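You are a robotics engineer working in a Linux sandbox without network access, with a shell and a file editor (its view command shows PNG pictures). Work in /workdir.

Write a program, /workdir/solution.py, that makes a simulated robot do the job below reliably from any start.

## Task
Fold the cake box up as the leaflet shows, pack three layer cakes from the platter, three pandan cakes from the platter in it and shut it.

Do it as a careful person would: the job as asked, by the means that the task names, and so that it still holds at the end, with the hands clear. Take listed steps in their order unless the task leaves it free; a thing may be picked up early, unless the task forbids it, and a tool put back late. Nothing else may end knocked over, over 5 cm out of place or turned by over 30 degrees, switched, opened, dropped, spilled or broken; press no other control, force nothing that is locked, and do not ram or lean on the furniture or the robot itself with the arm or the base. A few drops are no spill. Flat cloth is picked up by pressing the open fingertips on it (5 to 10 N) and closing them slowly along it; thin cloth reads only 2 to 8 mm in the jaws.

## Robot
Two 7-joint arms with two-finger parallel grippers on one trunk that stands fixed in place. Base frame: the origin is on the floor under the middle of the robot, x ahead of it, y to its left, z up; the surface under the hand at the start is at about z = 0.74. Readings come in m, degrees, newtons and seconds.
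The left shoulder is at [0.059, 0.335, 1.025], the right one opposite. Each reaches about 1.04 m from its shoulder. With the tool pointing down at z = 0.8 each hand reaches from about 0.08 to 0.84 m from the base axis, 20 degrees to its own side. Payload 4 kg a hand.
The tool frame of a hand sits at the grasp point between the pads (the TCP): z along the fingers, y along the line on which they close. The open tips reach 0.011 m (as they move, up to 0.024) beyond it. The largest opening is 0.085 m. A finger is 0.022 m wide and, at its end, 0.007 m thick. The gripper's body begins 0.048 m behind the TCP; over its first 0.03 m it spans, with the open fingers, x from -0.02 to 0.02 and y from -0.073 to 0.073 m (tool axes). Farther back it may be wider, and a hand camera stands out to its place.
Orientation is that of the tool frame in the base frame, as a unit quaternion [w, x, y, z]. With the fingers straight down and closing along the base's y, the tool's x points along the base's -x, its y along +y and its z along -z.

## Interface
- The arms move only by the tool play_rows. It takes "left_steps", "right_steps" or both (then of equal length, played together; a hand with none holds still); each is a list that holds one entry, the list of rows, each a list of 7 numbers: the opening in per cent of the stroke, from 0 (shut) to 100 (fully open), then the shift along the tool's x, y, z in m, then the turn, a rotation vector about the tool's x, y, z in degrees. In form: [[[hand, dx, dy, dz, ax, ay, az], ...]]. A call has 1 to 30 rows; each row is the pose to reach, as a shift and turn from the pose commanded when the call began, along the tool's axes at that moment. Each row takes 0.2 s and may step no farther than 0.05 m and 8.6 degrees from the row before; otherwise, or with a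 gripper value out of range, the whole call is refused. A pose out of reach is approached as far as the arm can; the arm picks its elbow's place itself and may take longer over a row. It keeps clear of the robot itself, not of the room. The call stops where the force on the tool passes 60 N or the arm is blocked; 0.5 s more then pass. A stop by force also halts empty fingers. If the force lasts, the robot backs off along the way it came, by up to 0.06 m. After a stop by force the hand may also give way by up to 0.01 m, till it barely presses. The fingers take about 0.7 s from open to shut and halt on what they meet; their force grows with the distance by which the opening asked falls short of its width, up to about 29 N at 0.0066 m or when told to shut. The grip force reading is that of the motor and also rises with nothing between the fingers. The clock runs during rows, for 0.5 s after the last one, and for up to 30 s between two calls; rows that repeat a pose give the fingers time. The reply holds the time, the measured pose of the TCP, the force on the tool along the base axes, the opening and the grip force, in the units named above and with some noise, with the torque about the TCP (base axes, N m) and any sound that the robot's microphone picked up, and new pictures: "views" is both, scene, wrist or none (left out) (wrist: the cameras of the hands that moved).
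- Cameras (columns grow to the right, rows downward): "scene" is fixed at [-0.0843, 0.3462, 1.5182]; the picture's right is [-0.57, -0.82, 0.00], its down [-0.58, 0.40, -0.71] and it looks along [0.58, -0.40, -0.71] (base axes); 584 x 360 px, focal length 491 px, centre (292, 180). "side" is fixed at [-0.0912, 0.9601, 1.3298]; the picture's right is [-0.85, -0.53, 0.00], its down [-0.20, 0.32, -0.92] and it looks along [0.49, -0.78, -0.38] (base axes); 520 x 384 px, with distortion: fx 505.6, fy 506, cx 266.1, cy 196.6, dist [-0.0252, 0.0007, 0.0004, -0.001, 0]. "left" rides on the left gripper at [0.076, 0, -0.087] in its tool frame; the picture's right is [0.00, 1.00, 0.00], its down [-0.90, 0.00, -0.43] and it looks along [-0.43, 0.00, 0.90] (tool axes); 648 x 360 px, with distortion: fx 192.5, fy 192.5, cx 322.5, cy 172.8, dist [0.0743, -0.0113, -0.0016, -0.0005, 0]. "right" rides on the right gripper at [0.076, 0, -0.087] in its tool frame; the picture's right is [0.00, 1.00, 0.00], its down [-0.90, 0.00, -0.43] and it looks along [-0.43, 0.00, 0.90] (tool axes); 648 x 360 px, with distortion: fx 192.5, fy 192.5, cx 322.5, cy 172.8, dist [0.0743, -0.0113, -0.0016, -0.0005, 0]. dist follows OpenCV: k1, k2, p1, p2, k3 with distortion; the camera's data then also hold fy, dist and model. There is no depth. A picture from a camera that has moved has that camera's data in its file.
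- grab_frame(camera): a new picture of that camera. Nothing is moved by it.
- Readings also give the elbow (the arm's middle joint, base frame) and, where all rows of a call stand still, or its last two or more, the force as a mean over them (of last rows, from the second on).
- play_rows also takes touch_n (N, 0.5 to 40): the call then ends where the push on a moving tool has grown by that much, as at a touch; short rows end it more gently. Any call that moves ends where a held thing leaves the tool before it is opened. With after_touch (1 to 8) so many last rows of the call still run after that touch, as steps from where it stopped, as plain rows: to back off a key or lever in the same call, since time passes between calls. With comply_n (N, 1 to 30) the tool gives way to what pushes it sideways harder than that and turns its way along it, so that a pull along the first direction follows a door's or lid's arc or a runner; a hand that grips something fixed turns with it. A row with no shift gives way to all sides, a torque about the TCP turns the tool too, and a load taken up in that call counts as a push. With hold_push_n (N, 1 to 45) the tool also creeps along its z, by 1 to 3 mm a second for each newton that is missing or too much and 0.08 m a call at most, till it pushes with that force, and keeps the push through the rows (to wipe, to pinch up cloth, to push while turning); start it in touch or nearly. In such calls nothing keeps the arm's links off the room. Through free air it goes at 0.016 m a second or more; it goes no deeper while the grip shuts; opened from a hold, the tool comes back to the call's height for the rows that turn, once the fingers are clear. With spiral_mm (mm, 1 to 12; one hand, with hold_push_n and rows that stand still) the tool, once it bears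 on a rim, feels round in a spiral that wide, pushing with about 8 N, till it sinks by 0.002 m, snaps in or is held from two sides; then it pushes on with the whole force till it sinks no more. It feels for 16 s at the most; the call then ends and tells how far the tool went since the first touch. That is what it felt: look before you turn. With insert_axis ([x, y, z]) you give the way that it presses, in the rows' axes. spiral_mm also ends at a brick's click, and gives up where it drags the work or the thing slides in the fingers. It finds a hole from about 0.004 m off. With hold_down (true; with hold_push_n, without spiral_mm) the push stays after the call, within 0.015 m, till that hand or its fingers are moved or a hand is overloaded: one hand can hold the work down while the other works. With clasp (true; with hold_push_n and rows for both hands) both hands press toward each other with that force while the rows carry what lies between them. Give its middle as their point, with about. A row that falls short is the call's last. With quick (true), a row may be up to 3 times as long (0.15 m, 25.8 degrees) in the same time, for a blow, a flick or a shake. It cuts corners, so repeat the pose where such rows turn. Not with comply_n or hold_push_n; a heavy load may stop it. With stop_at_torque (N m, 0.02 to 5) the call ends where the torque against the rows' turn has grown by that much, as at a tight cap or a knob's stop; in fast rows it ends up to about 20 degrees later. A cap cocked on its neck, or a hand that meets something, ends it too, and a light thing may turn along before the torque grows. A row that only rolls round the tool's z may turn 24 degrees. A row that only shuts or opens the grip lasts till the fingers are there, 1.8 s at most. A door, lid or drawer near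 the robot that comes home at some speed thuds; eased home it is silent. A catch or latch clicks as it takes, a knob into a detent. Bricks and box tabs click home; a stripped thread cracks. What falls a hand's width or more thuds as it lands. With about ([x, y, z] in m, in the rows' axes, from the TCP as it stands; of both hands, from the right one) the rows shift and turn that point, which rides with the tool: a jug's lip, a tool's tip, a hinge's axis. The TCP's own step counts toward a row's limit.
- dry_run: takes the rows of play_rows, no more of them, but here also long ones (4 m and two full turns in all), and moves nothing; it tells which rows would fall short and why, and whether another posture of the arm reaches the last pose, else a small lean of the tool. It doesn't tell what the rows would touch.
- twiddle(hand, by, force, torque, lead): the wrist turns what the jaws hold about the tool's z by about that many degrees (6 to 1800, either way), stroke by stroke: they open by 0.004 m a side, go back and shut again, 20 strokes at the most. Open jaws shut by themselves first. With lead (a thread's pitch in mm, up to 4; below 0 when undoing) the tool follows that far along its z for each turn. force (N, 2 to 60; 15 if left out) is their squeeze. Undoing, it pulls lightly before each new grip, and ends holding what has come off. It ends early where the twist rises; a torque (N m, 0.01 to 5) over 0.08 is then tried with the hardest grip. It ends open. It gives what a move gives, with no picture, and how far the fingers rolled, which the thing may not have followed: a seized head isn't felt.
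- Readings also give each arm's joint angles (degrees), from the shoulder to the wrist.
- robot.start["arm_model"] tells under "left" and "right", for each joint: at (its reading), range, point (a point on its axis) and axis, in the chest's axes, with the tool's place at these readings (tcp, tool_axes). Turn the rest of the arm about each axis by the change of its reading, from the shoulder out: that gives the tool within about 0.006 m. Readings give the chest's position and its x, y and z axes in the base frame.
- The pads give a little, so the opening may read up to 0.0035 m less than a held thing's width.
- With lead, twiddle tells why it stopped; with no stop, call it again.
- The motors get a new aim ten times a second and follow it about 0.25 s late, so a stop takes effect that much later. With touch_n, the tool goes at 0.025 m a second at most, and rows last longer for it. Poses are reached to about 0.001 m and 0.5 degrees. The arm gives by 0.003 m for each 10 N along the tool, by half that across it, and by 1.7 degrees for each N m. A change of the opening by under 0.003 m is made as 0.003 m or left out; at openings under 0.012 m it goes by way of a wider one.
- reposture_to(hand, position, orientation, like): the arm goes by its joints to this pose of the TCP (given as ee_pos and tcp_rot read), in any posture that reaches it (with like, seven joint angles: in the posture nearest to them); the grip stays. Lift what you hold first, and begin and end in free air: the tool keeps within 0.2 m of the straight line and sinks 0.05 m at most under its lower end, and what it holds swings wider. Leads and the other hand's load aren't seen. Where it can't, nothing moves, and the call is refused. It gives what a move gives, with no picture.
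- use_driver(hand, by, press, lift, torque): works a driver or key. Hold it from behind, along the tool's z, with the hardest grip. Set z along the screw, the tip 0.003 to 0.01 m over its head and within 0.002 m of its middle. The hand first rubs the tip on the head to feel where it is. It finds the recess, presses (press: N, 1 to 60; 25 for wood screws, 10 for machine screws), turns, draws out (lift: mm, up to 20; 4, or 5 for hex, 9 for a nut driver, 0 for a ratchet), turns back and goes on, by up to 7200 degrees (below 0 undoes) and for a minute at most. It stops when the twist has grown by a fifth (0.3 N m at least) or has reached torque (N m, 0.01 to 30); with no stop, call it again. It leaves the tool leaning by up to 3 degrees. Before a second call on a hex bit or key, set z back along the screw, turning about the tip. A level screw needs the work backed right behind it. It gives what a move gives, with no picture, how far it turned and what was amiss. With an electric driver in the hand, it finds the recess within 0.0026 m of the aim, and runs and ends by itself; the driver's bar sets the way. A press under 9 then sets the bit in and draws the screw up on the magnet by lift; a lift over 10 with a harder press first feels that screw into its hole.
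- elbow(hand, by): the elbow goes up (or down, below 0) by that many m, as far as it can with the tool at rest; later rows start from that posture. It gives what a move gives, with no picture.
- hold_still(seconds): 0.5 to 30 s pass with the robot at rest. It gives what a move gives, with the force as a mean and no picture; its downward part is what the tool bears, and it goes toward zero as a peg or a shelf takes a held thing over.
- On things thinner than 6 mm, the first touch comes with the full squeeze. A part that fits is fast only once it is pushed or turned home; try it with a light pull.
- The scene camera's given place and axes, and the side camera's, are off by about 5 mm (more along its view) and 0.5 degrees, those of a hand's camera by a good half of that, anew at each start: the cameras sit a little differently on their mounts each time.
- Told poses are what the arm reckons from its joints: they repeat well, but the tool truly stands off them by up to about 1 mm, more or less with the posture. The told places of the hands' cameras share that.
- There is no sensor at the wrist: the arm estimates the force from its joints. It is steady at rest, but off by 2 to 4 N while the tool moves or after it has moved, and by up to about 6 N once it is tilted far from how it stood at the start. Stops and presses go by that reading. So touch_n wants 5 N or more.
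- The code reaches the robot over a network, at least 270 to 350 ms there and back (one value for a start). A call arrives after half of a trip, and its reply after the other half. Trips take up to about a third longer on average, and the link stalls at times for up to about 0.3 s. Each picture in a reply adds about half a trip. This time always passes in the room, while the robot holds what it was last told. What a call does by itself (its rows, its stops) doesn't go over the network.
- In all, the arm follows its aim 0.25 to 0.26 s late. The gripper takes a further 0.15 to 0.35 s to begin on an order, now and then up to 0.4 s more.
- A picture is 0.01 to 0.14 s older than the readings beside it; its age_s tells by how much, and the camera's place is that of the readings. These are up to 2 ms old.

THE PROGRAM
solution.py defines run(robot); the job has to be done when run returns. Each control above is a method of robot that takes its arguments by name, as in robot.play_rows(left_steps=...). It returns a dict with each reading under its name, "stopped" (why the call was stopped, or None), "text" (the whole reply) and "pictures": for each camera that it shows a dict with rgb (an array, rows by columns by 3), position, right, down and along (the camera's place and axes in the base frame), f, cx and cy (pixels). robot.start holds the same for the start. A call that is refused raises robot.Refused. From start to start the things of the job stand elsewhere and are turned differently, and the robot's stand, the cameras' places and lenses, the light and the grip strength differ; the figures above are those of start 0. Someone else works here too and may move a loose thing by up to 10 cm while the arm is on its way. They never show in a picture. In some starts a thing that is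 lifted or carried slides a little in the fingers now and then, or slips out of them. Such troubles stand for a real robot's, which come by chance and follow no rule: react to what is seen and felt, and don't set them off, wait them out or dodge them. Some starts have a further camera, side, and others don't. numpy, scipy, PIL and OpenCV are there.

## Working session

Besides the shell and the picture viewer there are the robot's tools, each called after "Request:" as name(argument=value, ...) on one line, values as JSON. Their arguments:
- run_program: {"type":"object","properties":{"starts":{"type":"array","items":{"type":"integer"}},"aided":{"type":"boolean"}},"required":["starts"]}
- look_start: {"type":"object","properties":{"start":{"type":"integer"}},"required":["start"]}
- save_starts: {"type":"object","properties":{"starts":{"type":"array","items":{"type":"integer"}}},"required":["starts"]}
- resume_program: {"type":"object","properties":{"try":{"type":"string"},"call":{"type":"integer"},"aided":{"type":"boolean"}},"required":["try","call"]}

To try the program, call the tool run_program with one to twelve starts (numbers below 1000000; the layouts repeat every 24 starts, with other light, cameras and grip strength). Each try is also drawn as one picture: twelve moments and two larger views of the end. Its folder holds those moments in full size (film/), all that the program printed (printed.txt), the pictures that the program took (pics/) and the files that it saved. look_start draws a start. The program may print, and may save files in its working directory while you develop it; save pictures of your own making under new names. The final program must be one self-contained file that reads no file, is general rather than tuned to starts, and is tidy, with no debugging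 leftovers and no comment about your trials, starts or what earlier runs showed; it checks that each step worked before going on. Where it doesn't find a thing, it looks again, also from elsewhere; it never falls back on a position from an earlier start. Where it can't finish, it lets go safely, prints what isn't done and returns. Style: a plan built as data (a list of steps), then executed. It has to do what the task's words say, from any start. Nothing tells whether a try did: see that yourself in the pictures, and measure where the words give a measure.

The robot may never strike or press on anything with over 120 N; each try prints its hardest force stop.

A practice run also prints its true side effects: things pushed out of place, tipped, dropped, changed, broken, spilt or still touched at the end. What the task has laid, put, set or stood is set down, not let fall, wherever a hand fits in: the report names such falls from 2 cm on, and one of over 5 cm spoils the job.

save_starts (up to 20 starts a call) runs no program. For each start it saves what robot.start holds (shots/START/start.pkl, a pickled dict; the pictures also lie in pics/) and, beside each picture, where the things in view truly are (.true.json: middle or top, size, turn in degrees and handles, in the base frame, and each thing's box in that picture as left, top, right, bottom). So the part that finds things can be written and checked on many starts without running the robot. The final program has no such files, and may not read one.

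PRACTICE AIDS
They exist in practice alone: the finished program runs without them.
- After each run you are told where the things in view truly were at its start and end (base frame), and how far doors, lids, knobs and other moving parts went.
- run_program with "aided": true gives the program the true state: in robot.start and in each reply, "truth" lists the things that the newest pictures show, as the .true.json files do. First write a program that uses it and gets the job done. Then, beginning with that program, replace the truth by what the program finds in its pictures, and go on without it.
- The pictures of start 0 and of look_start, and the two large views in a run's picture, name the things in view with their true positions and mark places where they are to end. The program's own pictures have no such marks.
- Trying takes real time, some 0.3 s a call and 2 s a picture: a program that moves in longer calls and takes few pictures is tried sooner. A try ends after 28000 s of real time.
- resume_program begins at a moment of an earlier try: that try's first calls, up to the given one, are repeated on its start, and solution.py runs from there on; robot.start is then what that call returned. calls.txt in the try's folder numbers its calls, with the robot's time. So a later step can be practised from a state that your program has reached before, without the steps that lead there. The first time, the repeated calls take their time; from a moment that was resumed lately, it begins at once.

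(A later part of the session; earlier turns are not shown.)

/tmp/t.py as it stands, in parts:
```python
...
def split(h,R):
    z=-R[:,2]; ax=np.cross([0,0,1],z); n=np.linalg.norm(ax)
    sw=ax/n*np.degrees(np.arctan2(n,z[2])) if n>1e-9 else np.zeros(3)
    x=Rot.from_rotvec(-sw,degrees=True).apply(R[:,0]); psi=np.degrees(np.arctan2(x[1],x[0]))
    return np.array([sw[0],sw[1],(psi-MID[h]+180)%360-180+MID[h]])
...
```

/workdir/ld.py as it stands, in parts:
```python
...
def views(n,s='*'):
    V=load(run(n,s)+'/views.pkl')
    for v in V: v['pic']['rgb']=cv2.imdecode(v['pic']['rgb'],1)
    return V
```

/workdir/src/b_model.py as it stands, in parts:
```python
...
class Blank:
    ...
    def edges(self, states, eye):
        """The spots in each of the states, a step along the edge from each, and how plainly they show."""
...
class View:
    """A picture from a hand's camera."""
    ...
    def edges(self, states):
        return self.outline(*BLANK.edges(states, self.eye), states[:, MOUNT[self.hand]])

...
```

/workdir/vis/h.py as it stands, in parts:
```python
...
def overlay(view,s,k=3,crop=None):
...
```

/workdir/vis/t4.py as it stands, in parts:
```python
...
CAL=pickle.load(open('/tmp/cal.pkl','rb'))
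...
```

```bash
cd /workdir/src; cat b_model.py; cat b_cakes.py
```

```text
# ---------------------------------------------------------------- the box as the cameras see it

Panel = namedtuple('Panel', 'name parent outline')
CARD = 3.0


def both_halves(*points):
    return [*points, *[(-x, y) for x, y in reversed(points)]]


def right_and_left(name, parent, *outline):
    return [Panel(name.format(side), parent.format(side), [(s * x, y) for x, y in outline])
            for side, s in (('right', 1), ('left', -1))]


# Outlines in the flat blank; each begins and ends at the crease to its parent.
PANELS = [
    Panel('floor', None, both_halves((91.5, -76.5), (91.5, 76.5))),
    *right_and_left('{} side', 'floor', (91.5, -73), (140.5, -73), (140.5, 73), (91.5, 73)),
    *right_and_left('{} front ear', '{} side', (94.5, -73), (94.5, -132), (127.5, -132), (138.5, -113), (138.5, -73)),
    *right_and_left('{} back ear', '{} side', (94.5, 73), (94.5, 129.5), (127.5, 129.5), (138.5, 110), (138.5, 73)),
    Panel('front wall', 'floor', both_halves((92.5, -76.5), (92.5, -125.3))),
    Panel('wall top', 'front wall', both_halves((88.5, -125.3), (88.5, -132.3))),
    Panel('inner wall', 'wall top', both_halves((88.5, -132.3), (85.5, -178), (67, -178), (67, -181), (35, -181), (35, -178))),
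    Panel('back wall', 'floor', both_halves((91, 76.5), (91, 125.3))),
    Panel('lid', 'back wall', both_halves((87.3, 125.3), (87.3, 268.5))),
    *right_and_left('{} wing', 'lid', (87.3, 132), (96, 134.5), (106, 141), (118, 155), (128.3, 176), (128.3, 246), (87.3, 261)),
    Panel('flap', 'lid', both_halves((82.5, 268.5), (71.5, 308.5))),
]
NAMES = [panel.name for panel in PANELS]

# A state holds the box's x, y (mm) and yaw, each panel's fold, and each hand camera's mounting error.
PLACE, FOLDS, MOUNT = slice(0, 3), slice(3, 17), {"left": slice(17, 23), "right": slice(23, 29)}
JOINT = {name: 2 + i for i, name in enumerate(NAMES)}


class Blank:
    """The panels' hinges, a map of the flat blank, and spots along all edges."""
    CORNER = np.array([-150, -190])

    def __init__(self):
        self.map = np.full((510, 300), -1, np.int8)
        self.hinges, spots = [], []
        for i, panel in enumerate(PANELS):
            outline = np.array(panel.outline, float)
            cv2.fillPoly(self.map, [np.int32((outline - self.CORNER - 0.5) * 8)], i, shift=3)
            for a, b in zip(np.roll(outline, 1, axis=0), outline):
                along = unit(b - a)
                out = np.array([along[1], -along[0]])
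                out *= -np.sign(cv2.pointPolygonTest(np.float32(outline), tuple((a + b) / 2 + out), True))
                if len(self.hinges) == i:
                    self.hinges.append((np.r_[a, 0], np.cross([0, 0, 1], [*out, 0])))
                    if panel.parent:
                        continue
                count = int(np.linalg.norm(b - a) / 9)
                spots += [(i, *(a + (b - a) * (k + 0.5) / count), 0, *along, 0, *out, 0) for k in range(count)]
        spots = np.float32(spots)
        self.owner, self.spot, self.along, self.out = np.int32(spots[:, 0]), spots[:, 1:4], spots[:, 4:7], spots[:, 7:]
        beside = self.panel_at(*(self.spot + 1.2 * self.out)[:, :2].T)
        child = [j > 0 and PANELS[j].parent == NAMES[i] for i, j in zip(self.owner, beside)]
        self.joined = np.where(child, beside, self.owner)
        self.cut = ~np.array(child)
        self.sense = np.cross(self.along, self.out)[:, 2]

    def panel_at(self, x, y):
        rows, columns = self.map.shape
        return self.map[np.clip(y - self.CORNER[1], 0, rows - 1).astype(int),
                        np.clip(x - self.CORNER[0], 0, columns - 1).astype(int)]

    def frames(self, states):
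        """Rotations and shifts (mm) that take each panel from the flat blank into the base frame."""
        def rotations(axis, degrees):
            return Rotation.from_rotvec(np.outer(degrees, axis), degrees=True).as_matrix()
        R = [rotations((0, 0, 1), states[:, 2])]
        t = [np.c_[states[:, :2], np.full(len(states), TABLE * 1000 + CARD / 2)]]
        for panel, (point, axis) in zip(PANELS[1:], self.hinges[1:]):
            j = NAMES.index(panel.parent)
            R.append(R[j] @ rotations(axis, states[:, JOINT[panel.name]]))
            t.append(t[j] + (R[j] - R[-1]) @ point)
        return np.float32(R), np.float32(t)

    def placed(self, R, vectors):
        """Vectors of the spots, turned with their panels."""
        return np.concatenate([vectors[self.owner == i] @ R[i].transpose(0, 2, 1) for i in range(len(PANELS))], 1)

    def hidden(self, R, t, eye, points):
        """Whether another panel lies between the eye and each of the spots."""
        hidden = np.zeros(points.shape[:2], bool)
        for i in range(len(PANELS)):
            p, e = (points - t[i][:, None]) @ R[i], (eye - t[i])[:, None] @ R[i]
            share = p[..., 2] / (p[..., 2] - e[..., 2] + 1e-6)
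            crossing = self.panel_at(*[p[..., k] + share * (e[..., k] - p[..., k]) for k in (0, 1)])
            hidden |= (crossing == i) & (share > 0.002) & (share < 1) & (self.owner != i) & (self.joined != i)
        return hidden

    def edges(self, states, eye):
        """The spots in each of the states, a step along the edge from each, and how plainly they show."""
        R, t = self.frames(states)
        points = self.placed(R, self.spot) + t[self.owner].transpose(1, 0, 2)
        face, next_face = (R[panels, :, :, 2].transpose(1, 0, 2) for panels in (self.owner, self.joined))
        sight = (eye - points) / np.linalg.norm(eye - points, axis=-1, keepdims=True)
        facing, cut_facing = (sight * face).sum(-1), (sight * self.placed(R, self.out)).sum(-1)
        inside = np.tanh(6 * np.minimum(facing, (sight * next_face).sum(-1)))
        rim = CARD / 2 * inside * np.where(self.cut, np.clip(0.7 - 2 * cut_facing, 0, 1) / 2, 0.8).astype('f4')
        points += (face + next_face) * rim[..., None]
        along = self.placed(R, self.along) * (np.where(facing > 0, 1, -1) * self.sense).astype('f4')[..., None]
        weight = np.where(self.cut, 1, np.clip(np.abs(states[:, 2 + self.joined]) / 40 - 1, 0, 0.7))
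        return points, along, weight * ~self.hidden(R, t, eye, points)


BLANK = Blank()


class View:
    """A picture from a hand's camera."""

    def __init__(self, hand, picture):
        self.hand, self.picture = hand, picture
        self.eye = np.float32(picture['position']) * 1000
        self.axes = np.float32([picture[k] for k in ('right', 'down', 'along')])
        self.rgb = picture['rgb'].astype(np.float32) + 8
        grey = self.rgb.mean(2)
        dark = np.uint8(grey < 8 + 0.22 * np.percentile(grey, 80))
        self.open = 1 - cv2.dilate(cv2.morphologyEx(dark, cv2.MORPH_OPEN, np.ones((7, 7))), np.ones((7, 7)))
        self.layers = {}

    def project(self, points, mount):
        """Pixels of points (mm); mount is the camera's error, a shift (mm) and a turn (degrees)."""
        axes = np.float32(self.axes.T @ Rotation.from_rotvec(mount[..., 3:], degrees=True).as_matrix())
        c = (points - self.eye) @ axes - np.float32(mount[..., None, :3])
        depth = np.maximum(c[..., 2], 0.4 * np.sqrt(c[..., 0] ** 2 + c[..., 1] ** 2) + 1e-3)
        x, y = c[..., 0] / depth, c[..., 1] / depth
        k1, k2, p1, p2, k3 = map(float, self.picture.get('dist', [0] * 5))
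        r = x * x + y * y
        gain = 1 + r * (k1 + r * (k2 + r * k3)) + 2 * p1 * y + 2 * p2 * x
        f, cx, cy = (float(self.picture[k]) for k in ('f', 'cx', 'cy'))
        return np.stack([f * (x * gain + p2 * r) + cx, float(self.picture.get('fy', f)) * (y * gain + p1 * r) + cy], -1)

    def sample(self, image, pixels):
        flat = np.float32(pixels).reshape(-1, pixels.shape[-2], 2)
        return cv2.remap(image, flat, None, cv2.INTER_LINEAR).reshape(pixels.shape[:-1] + image.shape[2:])

    def outline(self, points, along, weight, mount):
        """Pixels, outward normals and weights of edge spots."""
        pixels = self.project(points, mount)
        dx, dy = np.moveaxis(self.project(points + along, mount) - pixels, -1, 0)
        normals = np.stack([dy, -dx], -1) / np.sqrt(dx * dx + dy * dy + 1e-9)[..., None]
        return pixels, normals, weight * self.sample(self.open, pixels)

    def edges(self, states):
        return self.outline(*BLANK.edges(states, self.eye), states[:, MOUNT[self.hand]])

    def response(self, pixels, normals, scale):
        """How much each place looks like an edge of card: a change of tint or shade, or a dark line."""
        if scale not in self.layers:
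            red, _, blue = np.log(cv2.GaussianBlur(self.rgb, (0, 0), scale * 1.2)).transpose(2, 0, 1)
            light, around = (np.log(cv2.GaussianBlur(self.rgb.mean(2), (0, 0), scale * blur)) for blur in (0.7, 3))
            self.layers[scale] = np.dstack([light - around, red - blue])
        inner, middle, outer = (self.sample(self.layers[scale], pixels + k * scale * normals) for k in (-2, 0, 2))
        tint = (inner[..., 1] - outer[..., 1]) / 0.18
        line = (np.minimum(inner[..., 0], outer[..., 0]) - middle[..., 0]) / 0.16
        shade = np.abs(inner[..., 0] - outer[..., 0]) / 0.17
        return np.maximum(np.maximum(tint, line), np.tanh(shade) * 0.9 / scale)

    def evidence(self, pixels, normals, weight, scale):
        """For each spot, how far the picture speaks for (+) or against (-) an edge there."""
        return weight * (np.tanh(1.3 * self.response(pixels, normals, scale)) - 0.4)


def evidence(views, states, scale=1):
    return sum(view.evidence(*view.edges(states), scale) for view in views).sum(1)


def search(views, state, reach, swing, scale):
    """The state, moved to the best place within reach (mm) and swing (degrees)."""
    def steps(limit, size):
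        return np.arange(-(limit // size), limit // size + 1) * size
    shifts = np.float32([(x, y, 0) for x in steps(reach, 4 * scale) for y in steps(reach, 4 * scale)])
    turns, middle = steps(swing, 1.5 * scale), np.float32([*state[:2], 0])
    score = np.zeros((len(turns), len(shifts)))
    for view in views:
        points, along, weight = (a[0] for a in BLANK.edges(state[None], view.eye))
        used = np.flatnonzero(weight)[::1 + scale // 3]
        for k, angle in enumerate(turns):
            R = np.float32(turn((0, 0, 1), angle).T)
            moved = (points[used] - middle) @ R + middle + shifts[:, None]
            outline = view.outline(moved, along[used] @ R, weight[used], state[MOUNT[view.hand]])
            score[k] += view.evidence(*outline, scale).sum(1)
    k, j = np.unravel_index(score.argmax(), score.shape)
    return np.r_[state[:3] + (*shifts[j, :2], turns[k]), state[3:]]


def refine(views, state, spread, reaches=(4, 3, 2)):
    """Least squares on the nearest edges; spread tells how far each number of the state may be off."""
    free, start, state = np.flatnonzero(spread), state, state.copy()
    for reach in reaches:
        trials = state + np.vstack([0 * state, 0.2 * np.eye(len(state))[free]])
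        offsets, rows = np.float32(np.arange(-reach, reach + 0.1, 0.25)), []
        for view in views:
            pixels, normals, weight = view.edges(trials)
            response = view.response(pixels[0] + offsets[:, None, None] * normals[0], normals[0], 1)
            best = (response * np.exp(-(offsets[:, None] / reach) ** 2 / 4)).argmax(0)
            trust = weight[0] * np.clip(response.max(0) - 0.35, 0, 0.6) * (np.abs(offsets[best]) < reach)
            rows.append(np.c_[((pixels[1:] - pixels[0]) * normals[0]).sum(-1).T / 0.2, offsets[best], trust])
        rows = np.vstack(rows)
        J, miss, trust = rows[:, :-2], rows[:, -2], rows[:, -1]
        change = np.zeros(len(free))
        for tolerance in (reach, reach / 2, 1, 0.7):
            A = J.T * (trust / (1 + ((miss - J @ change) / tolerance) ** 2))
            change = np.linalg.solve(A @ J + np.diag(spread[free] ** -2.0), A @ miss + (start - state)[free] / spread[free] ** 2)
        state[free] += change
    return state


def with_folds(state, folds):
    """The state, and copies of it for each set of the given folds."""
    states = np.tile(state, (1 + len(next(iter(folds.values()))), 1))
    for name, angles in folds.items():
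        states[1:, JOINT[name]] = angles
    return states


def ways_to_stand(panel):
    """The folds that a panel may have, together with those of the panels that are hinged in line with it."""
    if panel == 'inner wall':
        rolled = np.arange(0, 181, 2)
        top = np.interp(rolled, (0, 110, 180), (0, 12, 90))
        return {'wall top': top, 'inner wall': rolled - top}
    if panel == 'rolled wall':
        wall, rolled = np.mgrid[0:91:5, 84:181:6].reshape(2, -1)
        top = np.interp(rolled, (0, 110, 180), (0, 12, 90))
        return {'front wall': wall, 'wall top': top, 'inner wall': rolled - top}
    if panel == 'lid':
        wall, lid = np.mgrid[0:91:6, 0:100:2].reshape(2, -1)
        return {'back wall': wall, 'lid': lid}
    return {panel: np.arange(-60 if panel.endswith('ear') else 0, 120, 2)}


def refold(views, state, panels, scale):
    """The state, with these panels standing as suits the pictures best."""
    for panel in panels:
        states = with_folds(state, ways_to_stand(panel))
        state = states[evidence(views, states, scale).argmax()]
    return state


def spread(place, panels=(), mounts=0):
    """How far the numbers of a state may be off."""
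    folds = np.zeros(len(PANELS) - 1)
    for panel in panels:
        folds[[NAMES.index(name) - 1 for name in ways_to_stand(panel)]] = 3
    return np.r_[place, place, place / 3, folds, mounts * np.repeat([2.7, 0.3, 2.7, 0.3], 3)]


def track(views, state, panels):
    """The state that the pictures show, if the box is about where it was and only these panels have moved."""
    state = search(views, refold(views, state, panels, 2), 16, 6, 2)
    state = refine(views, state, spread(10, panels))
    state = refold(views, state, panels, 1)
    return refine(views, state, spread(10, panels), (3, 2, 2))


def locate(views, state, panels=(), reach=112, swing=30):
    """The same, if the box may lie elsewhere."""
    found = np.array([track(views, start, panels) for start in (state, search(views, state, reach, swing, 4))])
    return found[evidence(views, found).argmax()]


def quality(views, state):
    return evidence(views, state[None])[0] / (sum(view.edges(state[None])[2].sum() for view in views) + 20)


# ---------------------------------------------------------------- the cakes as the cameras see them

CAKE_SIZE = {'layer': (42, 30, 22), 'pandan': (40, 40, 21)}
PLATTER_FLOOR = 4


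def grid(*axes):
    return np.stack(np.meshgrid(*axes, indexing='ij'), -1).reshape(-1, len(axes))


def ring(radius, count):
    angles = np.arange(count) * 360 / count
    return radius * np.stack([cos(angles), sin(angles)], 1)


class CakeFinder:
    """Finds cakes that stand foot mm above the table; a place is an x, y (mm) and a yaw."""

    def __init__(self, view, mount, foot=PLATTER_FLOOR):
        self.view, self.mount, self.foot = view, mount, foot
        red, green, blue = np.log(cv2.GaussianBlur(view.rgb, (0, 0), 0.8)).transpose(2, 0, 1)
        self.colours = np.dstack([red - green, red, green - blue, view.open]).astype('f4')
        self.usual = np.median(self.colours[view.open > 0], axis=0)

    def colour(self, xy, height):
        """Redness, brightness, yellowness and whether the view is open, at a height above the cakes' feet."""
        z = np.broadcast_to(TABLE * 1000 + self.foot + height, xy.shape[:-1])
        pixels = self.view.project(np.float32(np.concatenate([xy, z[..., None]], -1)), self.mount)
        return np.moveaxis(self.view.sample(self.colours, pixels), -1, 0)

    def layer(self, places):
        """How well a red block with a bright top fits each of the places."""
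        length, width, height = CAKE_SIZE['layer']
        sides = [(s * length / 2 + 1j * y, s) for s in (1, -1) for y in (-10, -3, 3, 10)] \
            + [(x + 1j * s * width / 2, 1j * s) for s in (1, -1) for x in (-16, -8, 0, 8, 16)]
        rim, out = (np.outer(np.exp(1j * np.radians(places[:, 2])), a)[..., None].view(float) for a in np.array(sides).T)
        rim = rim + places[:, None, :2]
        side = ((self.view.eye[:2] - rim) * out).sum(-1) / (self.view.eye[2] - TABLE * 1000 - self.foot) * height
        inner, outer = (self.colour(rim + k * out, np.where(side > 0, 0, height)) for k in (-2, 2))
        top, beside = (self.colour(rim + k * out, height) for k in (-2, 2))
        outline = np.tanh((inner[0] - outer[0]) / 0.3) * inner[3] * outer[3]
        brink = np.clip(side / 8, 0, 0.5) * np.tanh((top[1] - beside[1]) / 0.4) * top[3] * beside[3]
        dark = np.clip((top[1].max(1, keepdims=True) - top[1] - 0.3) / 0.3, 0, 1) * top[3]
        return (outline + brink - dark).mean(1)

    def pandan(self, places):
        """How well a green leaf on a plain, bright disc fits each of the places."""
        height = CAKE_SIZE['pandan'][2]
        leaf = self.colour(places[:, None, :2] + np.vstack([ring(1.5, 6), ring(4, 8), ring(6.5, 8)]), height)
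        disc = self.colour(places[:, None, :2] + np.vstack([ring(12.5, 12), ring(16, 14)]), height)
        (least_red, least_light), (most_red, most_light) = np.percentile(disc[:2], (12, 88), axis=2)
        plain = np.clip(2 - (most_light - least_light) / 0.25, 0, 1) * np.clip(2 - (most_red - least_red) / 0.08, 0, 1)
        bright = np.clip(2 + (least_light - self.usual[1]) / 0.2, 0, 1) * np.clip(2 + (least_red - self.usual[0]) / 0.1, 0, 1)
        return 5 * (disc[0].mean(1) - leaf[0].mean(1)) * plain * bright

    def find(self, kind, middle, reach):
        """The cakes of a kind within reach (mm) of middle (x, y), each with the score of its fit."""
        score, steps = getattr(self, kind), np.arange(-reach, reach + 1, 3.0)
        xy = middle + grid(steps, steps).reshape(len(steps), -1, 2)
        redness, _, _, seen = self.colour(xy, CAKE_SIZE[kind][2])
        redness = (redness - self.usual[0]) * (seen > 0.9)
        xy = xy[cv2.blur(np.minimum(redness, 0.3), (13, 13)) > 0.07 if kind == 'layer' else redness < -0.08]
        yaws = np.arange(0, 180, 12) if kind == 'layer' else [0]
        places = np.c_[np.repeat(xy, len(yaws), 0), np.tile(yaws, len(xy))]
        scores = np.concatenate([score(places[k:k + 5000]) for k in range(0, len(places), 5000)] + [[]])
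        near, found = np.arange(-3, 3.1, 0.75), []
        while len(scores) and scores.max() > LEAST_CAKE_SCORE and len(found) < 18:
            best = places[scores.argmax()] + grid(near, near, near * 2.5 if kind == 'layer' else [0])
            fine = score(best)
            place = np.average(best, 0, np.exp((fine - fine.max()) / 0.01))
            found.append((fine.max(), Cake(kind, Frame(*place[:2] / 1000, place[2]))))
            apart = (places[:, :2] - place[:2]) @ turn((0, 0, 1), place[2])[:2, :2]
            scores[(np.abs(apart) < (36, 29)).all(1)] = 0
        return found


LEAST_CAKE_SCORE = 0.25
```

```bash
cd /workdir; ls; cat mk.sh; ls vis; cat vis/h.py; echo ------; cat vis/t2.py; echo ------; cat vis/t8.py; echo -----; cat vis/c1.py; echo -----; cat vis/c1b.py; echo ----; cat vis/t7.py
```

```text
e1.py
e_sq.py
fit.py
geo.py
kin.py
lay.py
ld.py
lg.sh
lib0.py
lib1.py
lib1_048.py
mk.sh
mock.py
mock2.py
pics
rect.py
runs
shots
sm.py
solution.py
src
src_056
src_064
st.py
st_038.py
st_043.py
st_048.py
start0
v
vis
#!/bin/bash
# usage: mk.sh eyes FROM UPTO
cd /workdir; cat src/a_base.py src/b_$1.py src/c_steps.py src/d_plan.py src/z_dev.py > solution.py; echo "FROM='$2'; UPTO='$3'" >> solution.py
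all.sh
c0.py
c1.py
c1b.py
c2.py
c3.py
h.py
ov.py
ov2.py
st.py
t0.py
t1.py
t2.py
t3.py
t4.py
t5.py
t5b.py
t6.py
t7.py
t8.py
import sys,time; sys.path.insert(0,'/workdir')
exec(open('/workdir/src/a_base.py').read()); exec(open('/workdir/src/b_model.py').read()); exec(open('/workdir/src/b_cakes.py').read())
from ld import *
SHORT={'front wall':'FW','wall top':'TOP','inner wall':'IW','right side':'RS','left side':'LS','right front ear':'RFE','left front ear':'LFE','right back ear':'RBE','left back ear':'LBE','back wall':'BW','lid':'LID','right wing':'RW','left wing':'LW','flap':'FL'}
RUNS=[(56,s) for s in(2,3,5,8,17,18,21)]+[(57,s) for s in (1,2,3,4,7,12,13,14,19,21)]
def true_state(v):
    s=np.zeros(len(NAMES)+14); b=v['all']['box']; s[:3]=b['centre'][0]*1000,b['centre'][1]*1000,b['yaw']
    for n,k in SHORT.items(): s[JOINT[n]]=v['all'].get(k,0)
    return s
def overlay(view,s,k=3,crop=None):
    p,n,w=[a[0] for a in view.edges(s[None])]
    im=cv2.resize(np.clip(view.rgb*190/np.percentile(view.rgb,90),0,255).astype('u1')[...,::-1],None,fx=k,fy=k,interpolation=cv2.INTER_CUBIC)
    for a,b,c in zip(p,n,w):
        if c>0:
            a=(a+.5)*k; cv2.circle(im,tuple(int(x) for x in a),1,(0,0,255) if c>.9 else (255,0,0),-1)
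            if crop=='n': cv2.line(im,tuple(int(x) for x in a),tuple(int(x) for x in a+b*8),(0,255,255),1)
    x0=0 if view.hand=="left" else 70
    return im[:240*k,x0*k:(x0+380)*k]
np.set_printoptions(precision=1,suppress=True,linewidth=220)
def exact_state(v):
    s=true_state(v); F=Frame(s[0]/1000,s[1]/1000,s[2]); P=[];Q=[]
    for t in v['truth']:
        if 'pivot' in t:
            n=t['name'][9:]
            q={'front wall':(0,-76.5),'back wall':(0,76.5),'right side':(91.5,0),'left side':(-91.5,0)}.get(n)
            if abs(s[JOINT['back wall']])<1 and abs(s[JOINT['lid']])<1: q=q or {'lid':(0,125.3),'lid flap':(0,268.3)}.get(n)
            if abs(s[JOINT['front wall']])<1: q=q or {'wall top':(0,-125.3)}.get(n)
            if q: P.append(q); Q.append(F.local(t['pivot'])[:2])
    if len(P)>=3:
        P=np.array(P+[(0,0)]);Q=np.array(Q+[(0,0)]); p=P-P.mean(0);q=Q-Q.mean(0)
        s[2]+=np.degrees(np.arctan2((p[:,0]*q[:,1]-p[:,1]*q[:,0]).sum(),(p*q).sum()))
    return s
------
exec(open('/workdir/vis/h.py').read())
np.set_printoptions(precision=1,suppress=True,linewidth=200)
CAL={}
for r,s in RUNS:
    V=views(r,s)[:6]; W=[View(v['cam'],v['pic']) for v in V]; T=exact_state(V[1]); t=time.time()
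    S=np.zeros(29); S[:3]=460,-150,180
    S=search(W[:2],S,220,180,5); e1=(S-T)[:3].copy(); S=search(W[:2],S,24,9,2); t1=time.time()-t
    sp=np.r_[20,20,5,np.zeros(14),np.tile([2.5,2.5,3,.3,.3,.3],2)]
    S=refine(W[:2],S,sp,(5,4,3,2)); e2=(S-T)[:3].copy(); S[17:]*=1
    S0=S.copy(); S0[17:]=0
    S=refine(W,S0,sp,(6,5,4,3,2,2)); e=(S-T)[:3]
    for x in(e1,e2,e): x[2]=wrap(x[2])
    print(r,s,len(V),e1,e2,e,S[17:],'%.1f %.1f'%(t1,time.time()-t),[int(evidence([w],S[None]).sum()) for w in W]); CAL[r,s]=S
pickle.dump(CAL,open('/tmp/cal.pkl','wb'))
------
exec(open('/workdir/vis/t4.py').read().split("if __name__")[0])
import glob
RES=[x for f in glob.glob('/tmp/res*.pkl') for x in load(f)[0]]
np.set_printoptions(precision=1)
r,s=int(sys.argv[1]),int(sys.argv[2]); V=views(r,s); S=CAL[r,s]; R=[x for x in RES if x[:2]==(r,s)]
for i,v in enumerate(V):
    if i>57 and 'pack' not in v['step'] or (i>9 and v['who']=='grab'): continue
    T=exact_state(V[1]) if i<4 else [x for x in R if x[2]<=i][-1][5].copy(); T[17:]=S[17:]; w=View(v['cam'],v['pic'])
    F=refine([w],T,spread(10),(5,4,3,2)); p=Pose(*v['aim'][v['cam']])
    if v['cam']==sys.argv[3]: print(i,v['who'],v['step'][:22],(F-T)[:3],'q%.2f'%quality([w],F),'camyaw %.0f'%np.degrees(np.arctan2(p.R[1,0],p.R[0,0])),'z',p.R[:2,2]*57,'eye',w.eye)
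print(S[17:])
-----
exec(open('/workdir/vis/t4.py').read().split("if __name__")[0])
part=int(sys.argv[1]); O=[]
for r,s in RUNS[part::2]:
    V=views(r,s); S=CAL[r,s]; t0=time.time(); n=0
    for i,v in enumerate(V):
        if not(i<6 or v['cam']=='left' and v['who']!='glance' and ('pack' in v['step'] or 'lift' in v['step'])): continue
        F=CakeFinder(View(v['cam'],v['pic']),S[MOUNT[v['cam']]]); n+=1
        for kind in('layer','pandan'):
            T=[t for t in v['truth'] if t['name']==kind+' cake']; found=F.find(kind,np.array([500,50]),330); used=set()
            for sc,c in found:
                d=[np.array(c.at.origin[:2]-t['centre'][:2])*1000 for t in T]; k=int(np.argmin([np.hypot(*x) for x in d])) if T else -1
                ok=k>=0 and np.hypot(*d[k])<20; used.add(k if ok else -1)
                tgt=ok and v['who']=='cakes' and np.hypot(*(np.array(T[k]['centre'][:2])-v['aim']['left'][0][:2]))<0.01
                O.append((r,s,i,v['cam'],v['who'],kind,sc,ok,tgt,*(d[k] if ok else c.at.origin[:2]*1000),wrap(c.at.yaw-T[k]['yaw'],180) if ok and kind=='layer' else 0))
            for k,t in enumerate(T):
                if k not in used:
                    col=F.colour(np.array([[t['centre'][:2]]])*1000+ring(15,8),22)
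                    O.append((r,s,i,v['cam'],v['who'],kind,-1,False,col[3].mean()>.95,t['centre'][0]*1000,t['centre'][1]*1000,0))
    print(r,s,(time.time()-t0)/n)
pickle.dump(O,open(f'/tmp/ck{part}.pkl','wb'))
-----
import pickle,numpy as np
np.set_printoptions(precision=2,suppress=True,linewidth=200)
O=pickle.load(open('/tmp/ck0.pkl','rb'))+pickle.load(open('/tmp/ck1.pkl','rb'))
for kind in('layer','pandan'):
    K=[o for o in O if o[5]==kind]
    for name,f in(('target',lambda o:o[8]),('hover other',lambda o:o[4]=='cakes' and not o[8]),('park',lambda o:o[4]=='grab' and o[2]>5),('survey L',lambda o:o[2]<6 and o[3]=='left'),('survey R',lambda o:o[2]<6 and o[3]=='right')):
        A=np.array([(o[6],*o[9:]) for o in K if o[7] and f(o)]); print(kind,name,len(A),'score',np.percentile(A[:,0],[0,2,10,50]),'dist',np.percentile(np.hypot(A[:,1],A[:,2]),[50,90,98,100]),'yaw',np.percentile(abs(A[:,3]),[50,90,98,100]))
    F=sorted([o for o in K if not o[7] and o[6]>0],key=lambda o:-o[6]); print(' false',len(F),[(o[:5],float("%.2f"%o[6]),int(o[9]),int(o[10])) for o in F[:12]])
    M=[o for o in K if o[6]<0 and o[8] and o[3]=='left']; print(' missed',len(M),[(o[:3],o[4],int(o[9]),int(o[10])) for o in M[:20]])
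    print(' worst targets',[(o[:3],float("%.2f"%o[6]),np.round(o[9:],1).tolist()) for o in sorted([o for o in K if o[7] and o[8]],key=lambda o:-np.hypot(o[9],o[10]))[:6]])
----
exec(open('/workdir/vis/t4.py').read().split("if __name__")[0])
np.set_printoptions(precision=2)
R={}
for r,s in RUNS:
    if (r,s)==(56,21): continue
    V=views(r,s); W=[View(v['cam'],v['pic']) for v in V[:8]]; S0=CAL[r,s].copy(); S0[17:]=0; row=[]
    for use in ([0,1,2,3,4,5],[0,1,2,3,4,5,6,7]):
        S=refine([W[k] for k in use],S0,spread(20,(),1),(6,5,4,3,2,2)); E=[]
        for v in V:
            if v['who']!='cakes': continue
            F=CakeFinder(View('left',v['pic']),S[17:23]); kind=v['step'].split()[1]; c=v['aim']['left'][0][:2]*1000
            T=[np.array(t['centre'][:2])*1000 for t in v['truth'] if t['name']==kind+' cake' and np.hypot(*(np.array(t['centre'][:2])*1000-c))<10]; f=F.find(kind,c,12)
            if T and f: E.append((f[0][1].at.origin[:2]*1000-T[0])@v['aim']['left'][1][:2,:2])
        row+=[np.mean(E,0),np.std(E,0)]
    # fingertip in the picture
    g=np.log(W[4].rgb.mean(2)); col=310+np.argmin(g[205:225,310:336].mean(0)); prof=g[180:215,col-6:col+7].mean(1); rw=180.5+np.argmax(np.abs(np.diff(prof)))
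    p=Pose(*V[4]['aim']['left']); tip=(p.p+p.R@[.011,0,tip_reach(0)])*1000
    print(r,s,*row,'tip seen',col,rw,'cal',W[4].project(np.float32([tip]),S[17:23])[0],'nominal',W[4].project(np.float32([tip]),S[17:23]*0)[0]); R[r,s]=row
print(np.sqrt((np.array(list(R.values()))**2).mean(0)).tolist(),np.array(list(R.values())).mean(0).tolist())
```

```bash
cd /workdir; export OMP_NUM_THREADS=1 OPENBLAS_NUM_THREADS=1; cat vis/t4.py; cat vis/ov.py; cat ld.py; ls /tmp/*.pkl; time python3 vis/t2.py
```

```text
exec(open('/workdir/vis/h.py').read())
CAL=pickle.load(open('/tmp/cal.pkl','rb'))
def expected(v):
    out=[]
    for h,pt,cam in(('right',(-25,185,235),(-1,0)),('left',(25,-150,235),(1,0))):
        p=Pose(*v['aim'][h]); x=p.R[:,0]*cam[0]; F=Frame(0,0,np.degrees(np.arctan2(x[1],x[0]))); o=p.p-F.pose(pt,cam=cam).p
        out.append((stretch(h,p),(*(o[:2]*1000),F.yaw)))
    return np.array(min(out)[1])
def ext(s):
    s=s.copy(); s[JOINT['inner wall']]+=s[JOINT['wall top']]; s[JOINT['wall top']]=0; s[JOINT['lid']]+=s[JOINT['back wall']]; return s
def pairs(V): return [i for i in range(4,len(V)-1) if V[i]['who']=='grab' and V[i]['cam']=='left' and V[i+1]['who']=='grab']
def panels(step):
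    m=re.match(r'(raise|fold) the (.*?)( in)?$',step)
    if m:
        p=m.group(2)
        return (p,p.replace('side','front ear'),p.replace('side','back ear')) if m.group(1)=='fold' and 'side' in p else (p,)
    if step.startswith('roll'): return ('inner wall',)
    if step.startswith('lock'): return ('rolled wall','right side','left side')
    if step.startswith('lift'): return ('back wall',)
    if 'lid' in step: return ('lid',)
    return ()
if __name__=='__main__':
  part=int(sys.argv[1]); RES=[]
  for r,s in (RUNS[part::2] if len(sys.argv)<3 else [(part,int(sys.argv[2]))]):
    V=views(r,s); S=CAL[r,s].copy(); t=time.time(); I=pairs(V)
    for n,i in enumerate(I):
        W=[View(v['cam'],v['pic']) for v in V[i:i+2]]; T=exact_state(V[i+1]); X=expected(V[i]); d=X-T[:3]; P=panels(V[i]['step'])
        if V[i]['step'].startswith('lift') and n+1<len(I): T[JOINT['back wall']]=max(true_state(V[j])[JOINT['back wall']] for j in range(i,min(i+8,len(V))))
        S[:3]=T[:3]+np.r_[d[:2],wrap(d[2])]; S0=S.copy()
        S=track(W,S,P); T[17:]=S[17:]; e=ext(S)-ext(T); ev=evidence(W,S[None]).sum(); wt=sum(w.edges(S[None])[2].sum() for w in W)
        N=panels(V[I[n+1]]['step']) if n+1<len(I) else (); S2=track(W,S,N) if N else S
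        RES.append((r,s,i,S0,S.copy(),T,V[i]['step'],ev,wt,P,N,S2))
        names=[k for p in P for k in ways_to_stand(p)]; names2=[k for p in N for k in ways_to_stand(p)]
        bad=' '.join(f'{SHORT[n]}={ext(S)[JOINT[n]]:.0f}({ext(T)[JOINT[n]]:.0f})' for n in names if abs(e[JOINT[n]])>6)
        bad+=' '.join(f' pre {SHORT[n]}={ext(S2)[JOINT[n]]:.0f}({ext(T)[JOINT[n]]:.0f})' for n in names2 if abs((ext(S2)-ext(T))[JOINT[n]])>7)
        if bad or np.abs(e[:2]).max()>2.5 or abs(e[2])>.8: print(r,s,i,V[i]['step'][:22],(S0-T)[:3],e[:3],'%.0f/%.0f T%.0f'%(ev,wt,evidence(W,T[None]).sum()),bad,flush=True)
    print(r,s,'time %.0f'%(time.time()-t),flush=True)
  pickle.dump(RES,open(f'/tmp/res{part}.pkl','wb'))
exec(open('/workdir/vis/h.py').read())
import glob
RES=[x for f in glob.glob('/tmp/res*.pkl') for x in load(f)[0]]
ims=[]
for a in sys.argv[1:]:
    r,s,i,*w=a.split(','); r,s,i=int(r),int(s),int(i); V=views(r,s); x=[x for x in RES if x[:3]==(r,s,i)][-1]; S=x[5] if w else x[4]
    ims.append(np.hstack([overlay(View(v['cam'],v['pic']),S,2) for v in V[i:i+2]]))
cv2.imwrite('/tmp/m.png',np.vstack(ims))
import pickle,glob,cv2
def load(path):
    out=[]
    with open(path,'rb') as f:
        while True:
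            try: out.append(pickle.load(f))
            except EOFError: return out
def run(n,s='*'): return sorted(glob.glob(f'/workdir/runs/{n:03d}_start{s}'))[0]
def views(n,s='*'):
    V=load(run(n,s)+'/views.pkl')
    for v in V: v['pic']['rgb']=cv2.imdecode(v['pic']['rgb'],1)
    return V
/tmp/a.pkl
/tmp/b.pkl
/tmp/cal.pkl
/tmp/ck0.pkl
/tmp/ck1.pkl
/tmp/gl0.pkl
/tmp/gl1.pkl
/tmp/log.pkl
/tmp/res0.pkl
/tmp/res1.pkl
56 2 6 [-11.   -9.    1.7] [-0.2  2.7 -0.1] [-0.4  0.  -0.3] [-0.2 -2.8  0.9  0.2 -0.1  0.3 -0.2  0.6  4.5 -0.2 -0.   0.2] 0.6 0.9 [37, 55, 23, 36, 54, 58]
56 3 6 [ 0.  -7.  -3.4] [ 0.1  1.8 -0.2] [-0.4  0.5 -0.1] [-2.7  0.3  0.1 -0.1  0.4 -0.1  1.7 -1.5 -2.2  0.1 -0.   0. ] 0.6 0.9 [50, 58, 25, 37, 57, 61]
56 5 6 [-4.   9.   2.9] [ 0.4 -2.  -0.1] [ 1.3  0.  -0.1] [ 1.9 -0.3 -1.3  0.3 -0.   0.   2.1  0.1  5.3 -0.1  0.   0.1] 0.7 0.9 [63, 59, 32, 38, 69, 62]
56 8 6 [-5.   2.   0.1] [ 1.   0.2 -0.1] [-0.2 -1.3 -0.4] [-2.5 -0.6  7.3 -0.1  0.1  0.   2.8 -3.4 -1.8  0.1  0.1  0.3] 0.7 1.0 [47, 62, 16, 39, 64, 65]
56 17 6 [ 3. -9.  0.] [-3.5  4.2 -0.3] [ 0.3 -0.3 -0.3] [-3.   0.2  0.9 -0.   0.1 -0.3 -1.1  0.8  4.3 -0.2 -0.3  0.2] 0.7 1.1 [23, 66, 1, 39, 57, 60]
56 18 6 [ 2.  -1.   1.2] [1.1 2.6 0.2] [-1.3  1.4 -0.2] [ 2.7  0.8 -4.7  0.1 -0.   0.1 -1.6 -1.8 -5.1 -0.  -0.3  0.4] 0.7 1.0 [33, 51, 21, 40, 55, 58]
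56 21 6 [  1.  -11.   -2.7] [-0.9  1.7 -0. ] [-0.3 -1.1  0. ] [-0.2 -0.9  3.  -0.1  0.1 -0.2 -1.  -1.6  0.3 -0.1  0.2 -0.1] 0.7 1.0 [37, 65, 22, 39, 57, 65]
57 1 6 [ 1.   4.  -2.3] [-1.7  0.5 -0.1] [0.2 0.4 0.2] [-2.1  0.3  1.7 -0.2  0.2 -0.2  0.9 -0.3  4.2  0.   0.2 -0.1] 0.6 0.8 [53, 60, 31, 38, 71, 59]
57 2 6 [-11.   -9.    1.7] [-0.5  2.5 -0.1] [-0.3  0.1 -0.3] [-0.1 -3.1  1.   0.2 -0.1  0.2  0.   0.3  4.3 -0.2 -0.   0.2] 0.6 0.9 [37, 55, 23, 36, 54, 58]
57 3 6 [ 0.  -7.  -3.4] [ 0.1  1.7 -0.2] [-0.5  0.6 -0.2] [-2.7  0.6  0.  -0.1  0.4 -0.1  1.6 -1.5 -2.2  0.1 -0.   0.1] 0.6 0.9 [49, 58, 25, 37, 58, 58]
57 4 6 [-7.   5.   5.6] [-1.5  2.2  0.1] [-0.2 -1.7 -0.1] [-1.2  2.   0.4 -0.   0.   0.2 -1.7 -0.   2.3 -0.1 -0.2  0. ] 0.6 0.8 [55, 59, 19, 40, 72, 64]
57 7 6 [11.  -5.  -1.7] [-0.6  1.7  0.1] [1.2 0.4 0.1] [-0.4  1.3  0.2 -0.1 -0.3 -0.1  0.3 -0.4  3.5  0.1 -0.  -0.3] 0.6 0.9 [53, 53, 29, 38, 62, 63]
57 12 6 [12.   7.  -3.6] [ 3.2  0.2 -0. ] [0.7 0.9 0.1] [ 0.1  0.8 -4.2  0.1  0.1 -0.3  1.4 -1.5 -5.   0.2  0.2 -0.1] 0.6 0.9 [50, 53, 30, 36, 66, 54]
57 13 6 [-1.   0.   0.3] [-4.  -2.2 -0.1] [-0.5 -0.  -0.3] [ 2.2  1.1  2.  -0.2  0.4  0.1  2.7  2.2  1.9 -0.1 -0.   0.1] 0.6 0.9 [42, 47, 30, 34, 69, 52]
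57 14 6 [ 7.  -3.  -1.2] [-3.1  0.7 -0. ] [-0.6  0.5 -0. ] [-0.5 -0.3  5.5 -0.1 -0.   0.   1.8 -0.7  4.8 -0.1  0.2  0.1] 0.7 0.9 [37, 67, 25, 39, 65, 59]
57 19 6 [-4. 15. -3.] [0.3 4.3 0.1] [-1.4  1.2 -0.4] [ 0.5 -0.5 -3.9  0.  -0.4  0.4 -1.7 -3.4  5.5 -0.  -0.1  0.5] 0.6 0.9 [52, 60, 28, 37, 62, 64]
57 21 6 [  1.  -11.   -2.7] [-0.8  1.5 -0.1] [-0.3 -1.  -0. ] [-0.8 -0.5  3.4 -0.2  0.1 -0.1 -1.  -1.7  0.3 -0.2  0.2 -0. ] 0.6 0.8 [37, 66, 17, 40, 57, 65]
real	0m27.060s
user	0m26.308s
sys	0m0.491s
```

```bash
cd /workdir; export OMP_NUM_THREADS=1 OPENBLAS_NUM_THREADS=1; cat > vis/t9.py <<'E'
exec(open('/workdir/vis/t4.py').read().split("if __name__")[0])
ims=[]
for r,s in((57,4),(56,17),(56,8)):
    V=views(r,s); S=CAL[r,s]
    ims.append(np.hstack([overlay(View(v['cam'],v['pic']),S,2) if k!=2 else cv2.resize((lambda w:(lambda p,n,wt:[im:=cv2.resize(np.clip(w.rgb*190/np.percentile(w.rgb,90),0,255).astype('u1')[...,::-1],None,fx=2,fy=2,interpolation=cv2.INTER_CUBIC),[cv2.circle(im,tuple(int(x) for x in (a+.5)*2),1,(0,0,255),-1) for a,c in zip(p,wt) if c>0]][0][:480,260:1020])(*[a[0] for a in w.edges(S[None])]))(View(v['cam'],v['pic'])),(760,480)) for k,v in enumerate(V[:3]) if k!=1]))
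cv2.imwrite('/tmp/m.png',np.vstack(ims))
E
python3 vis/t9.py
```

```text
(no output)
```

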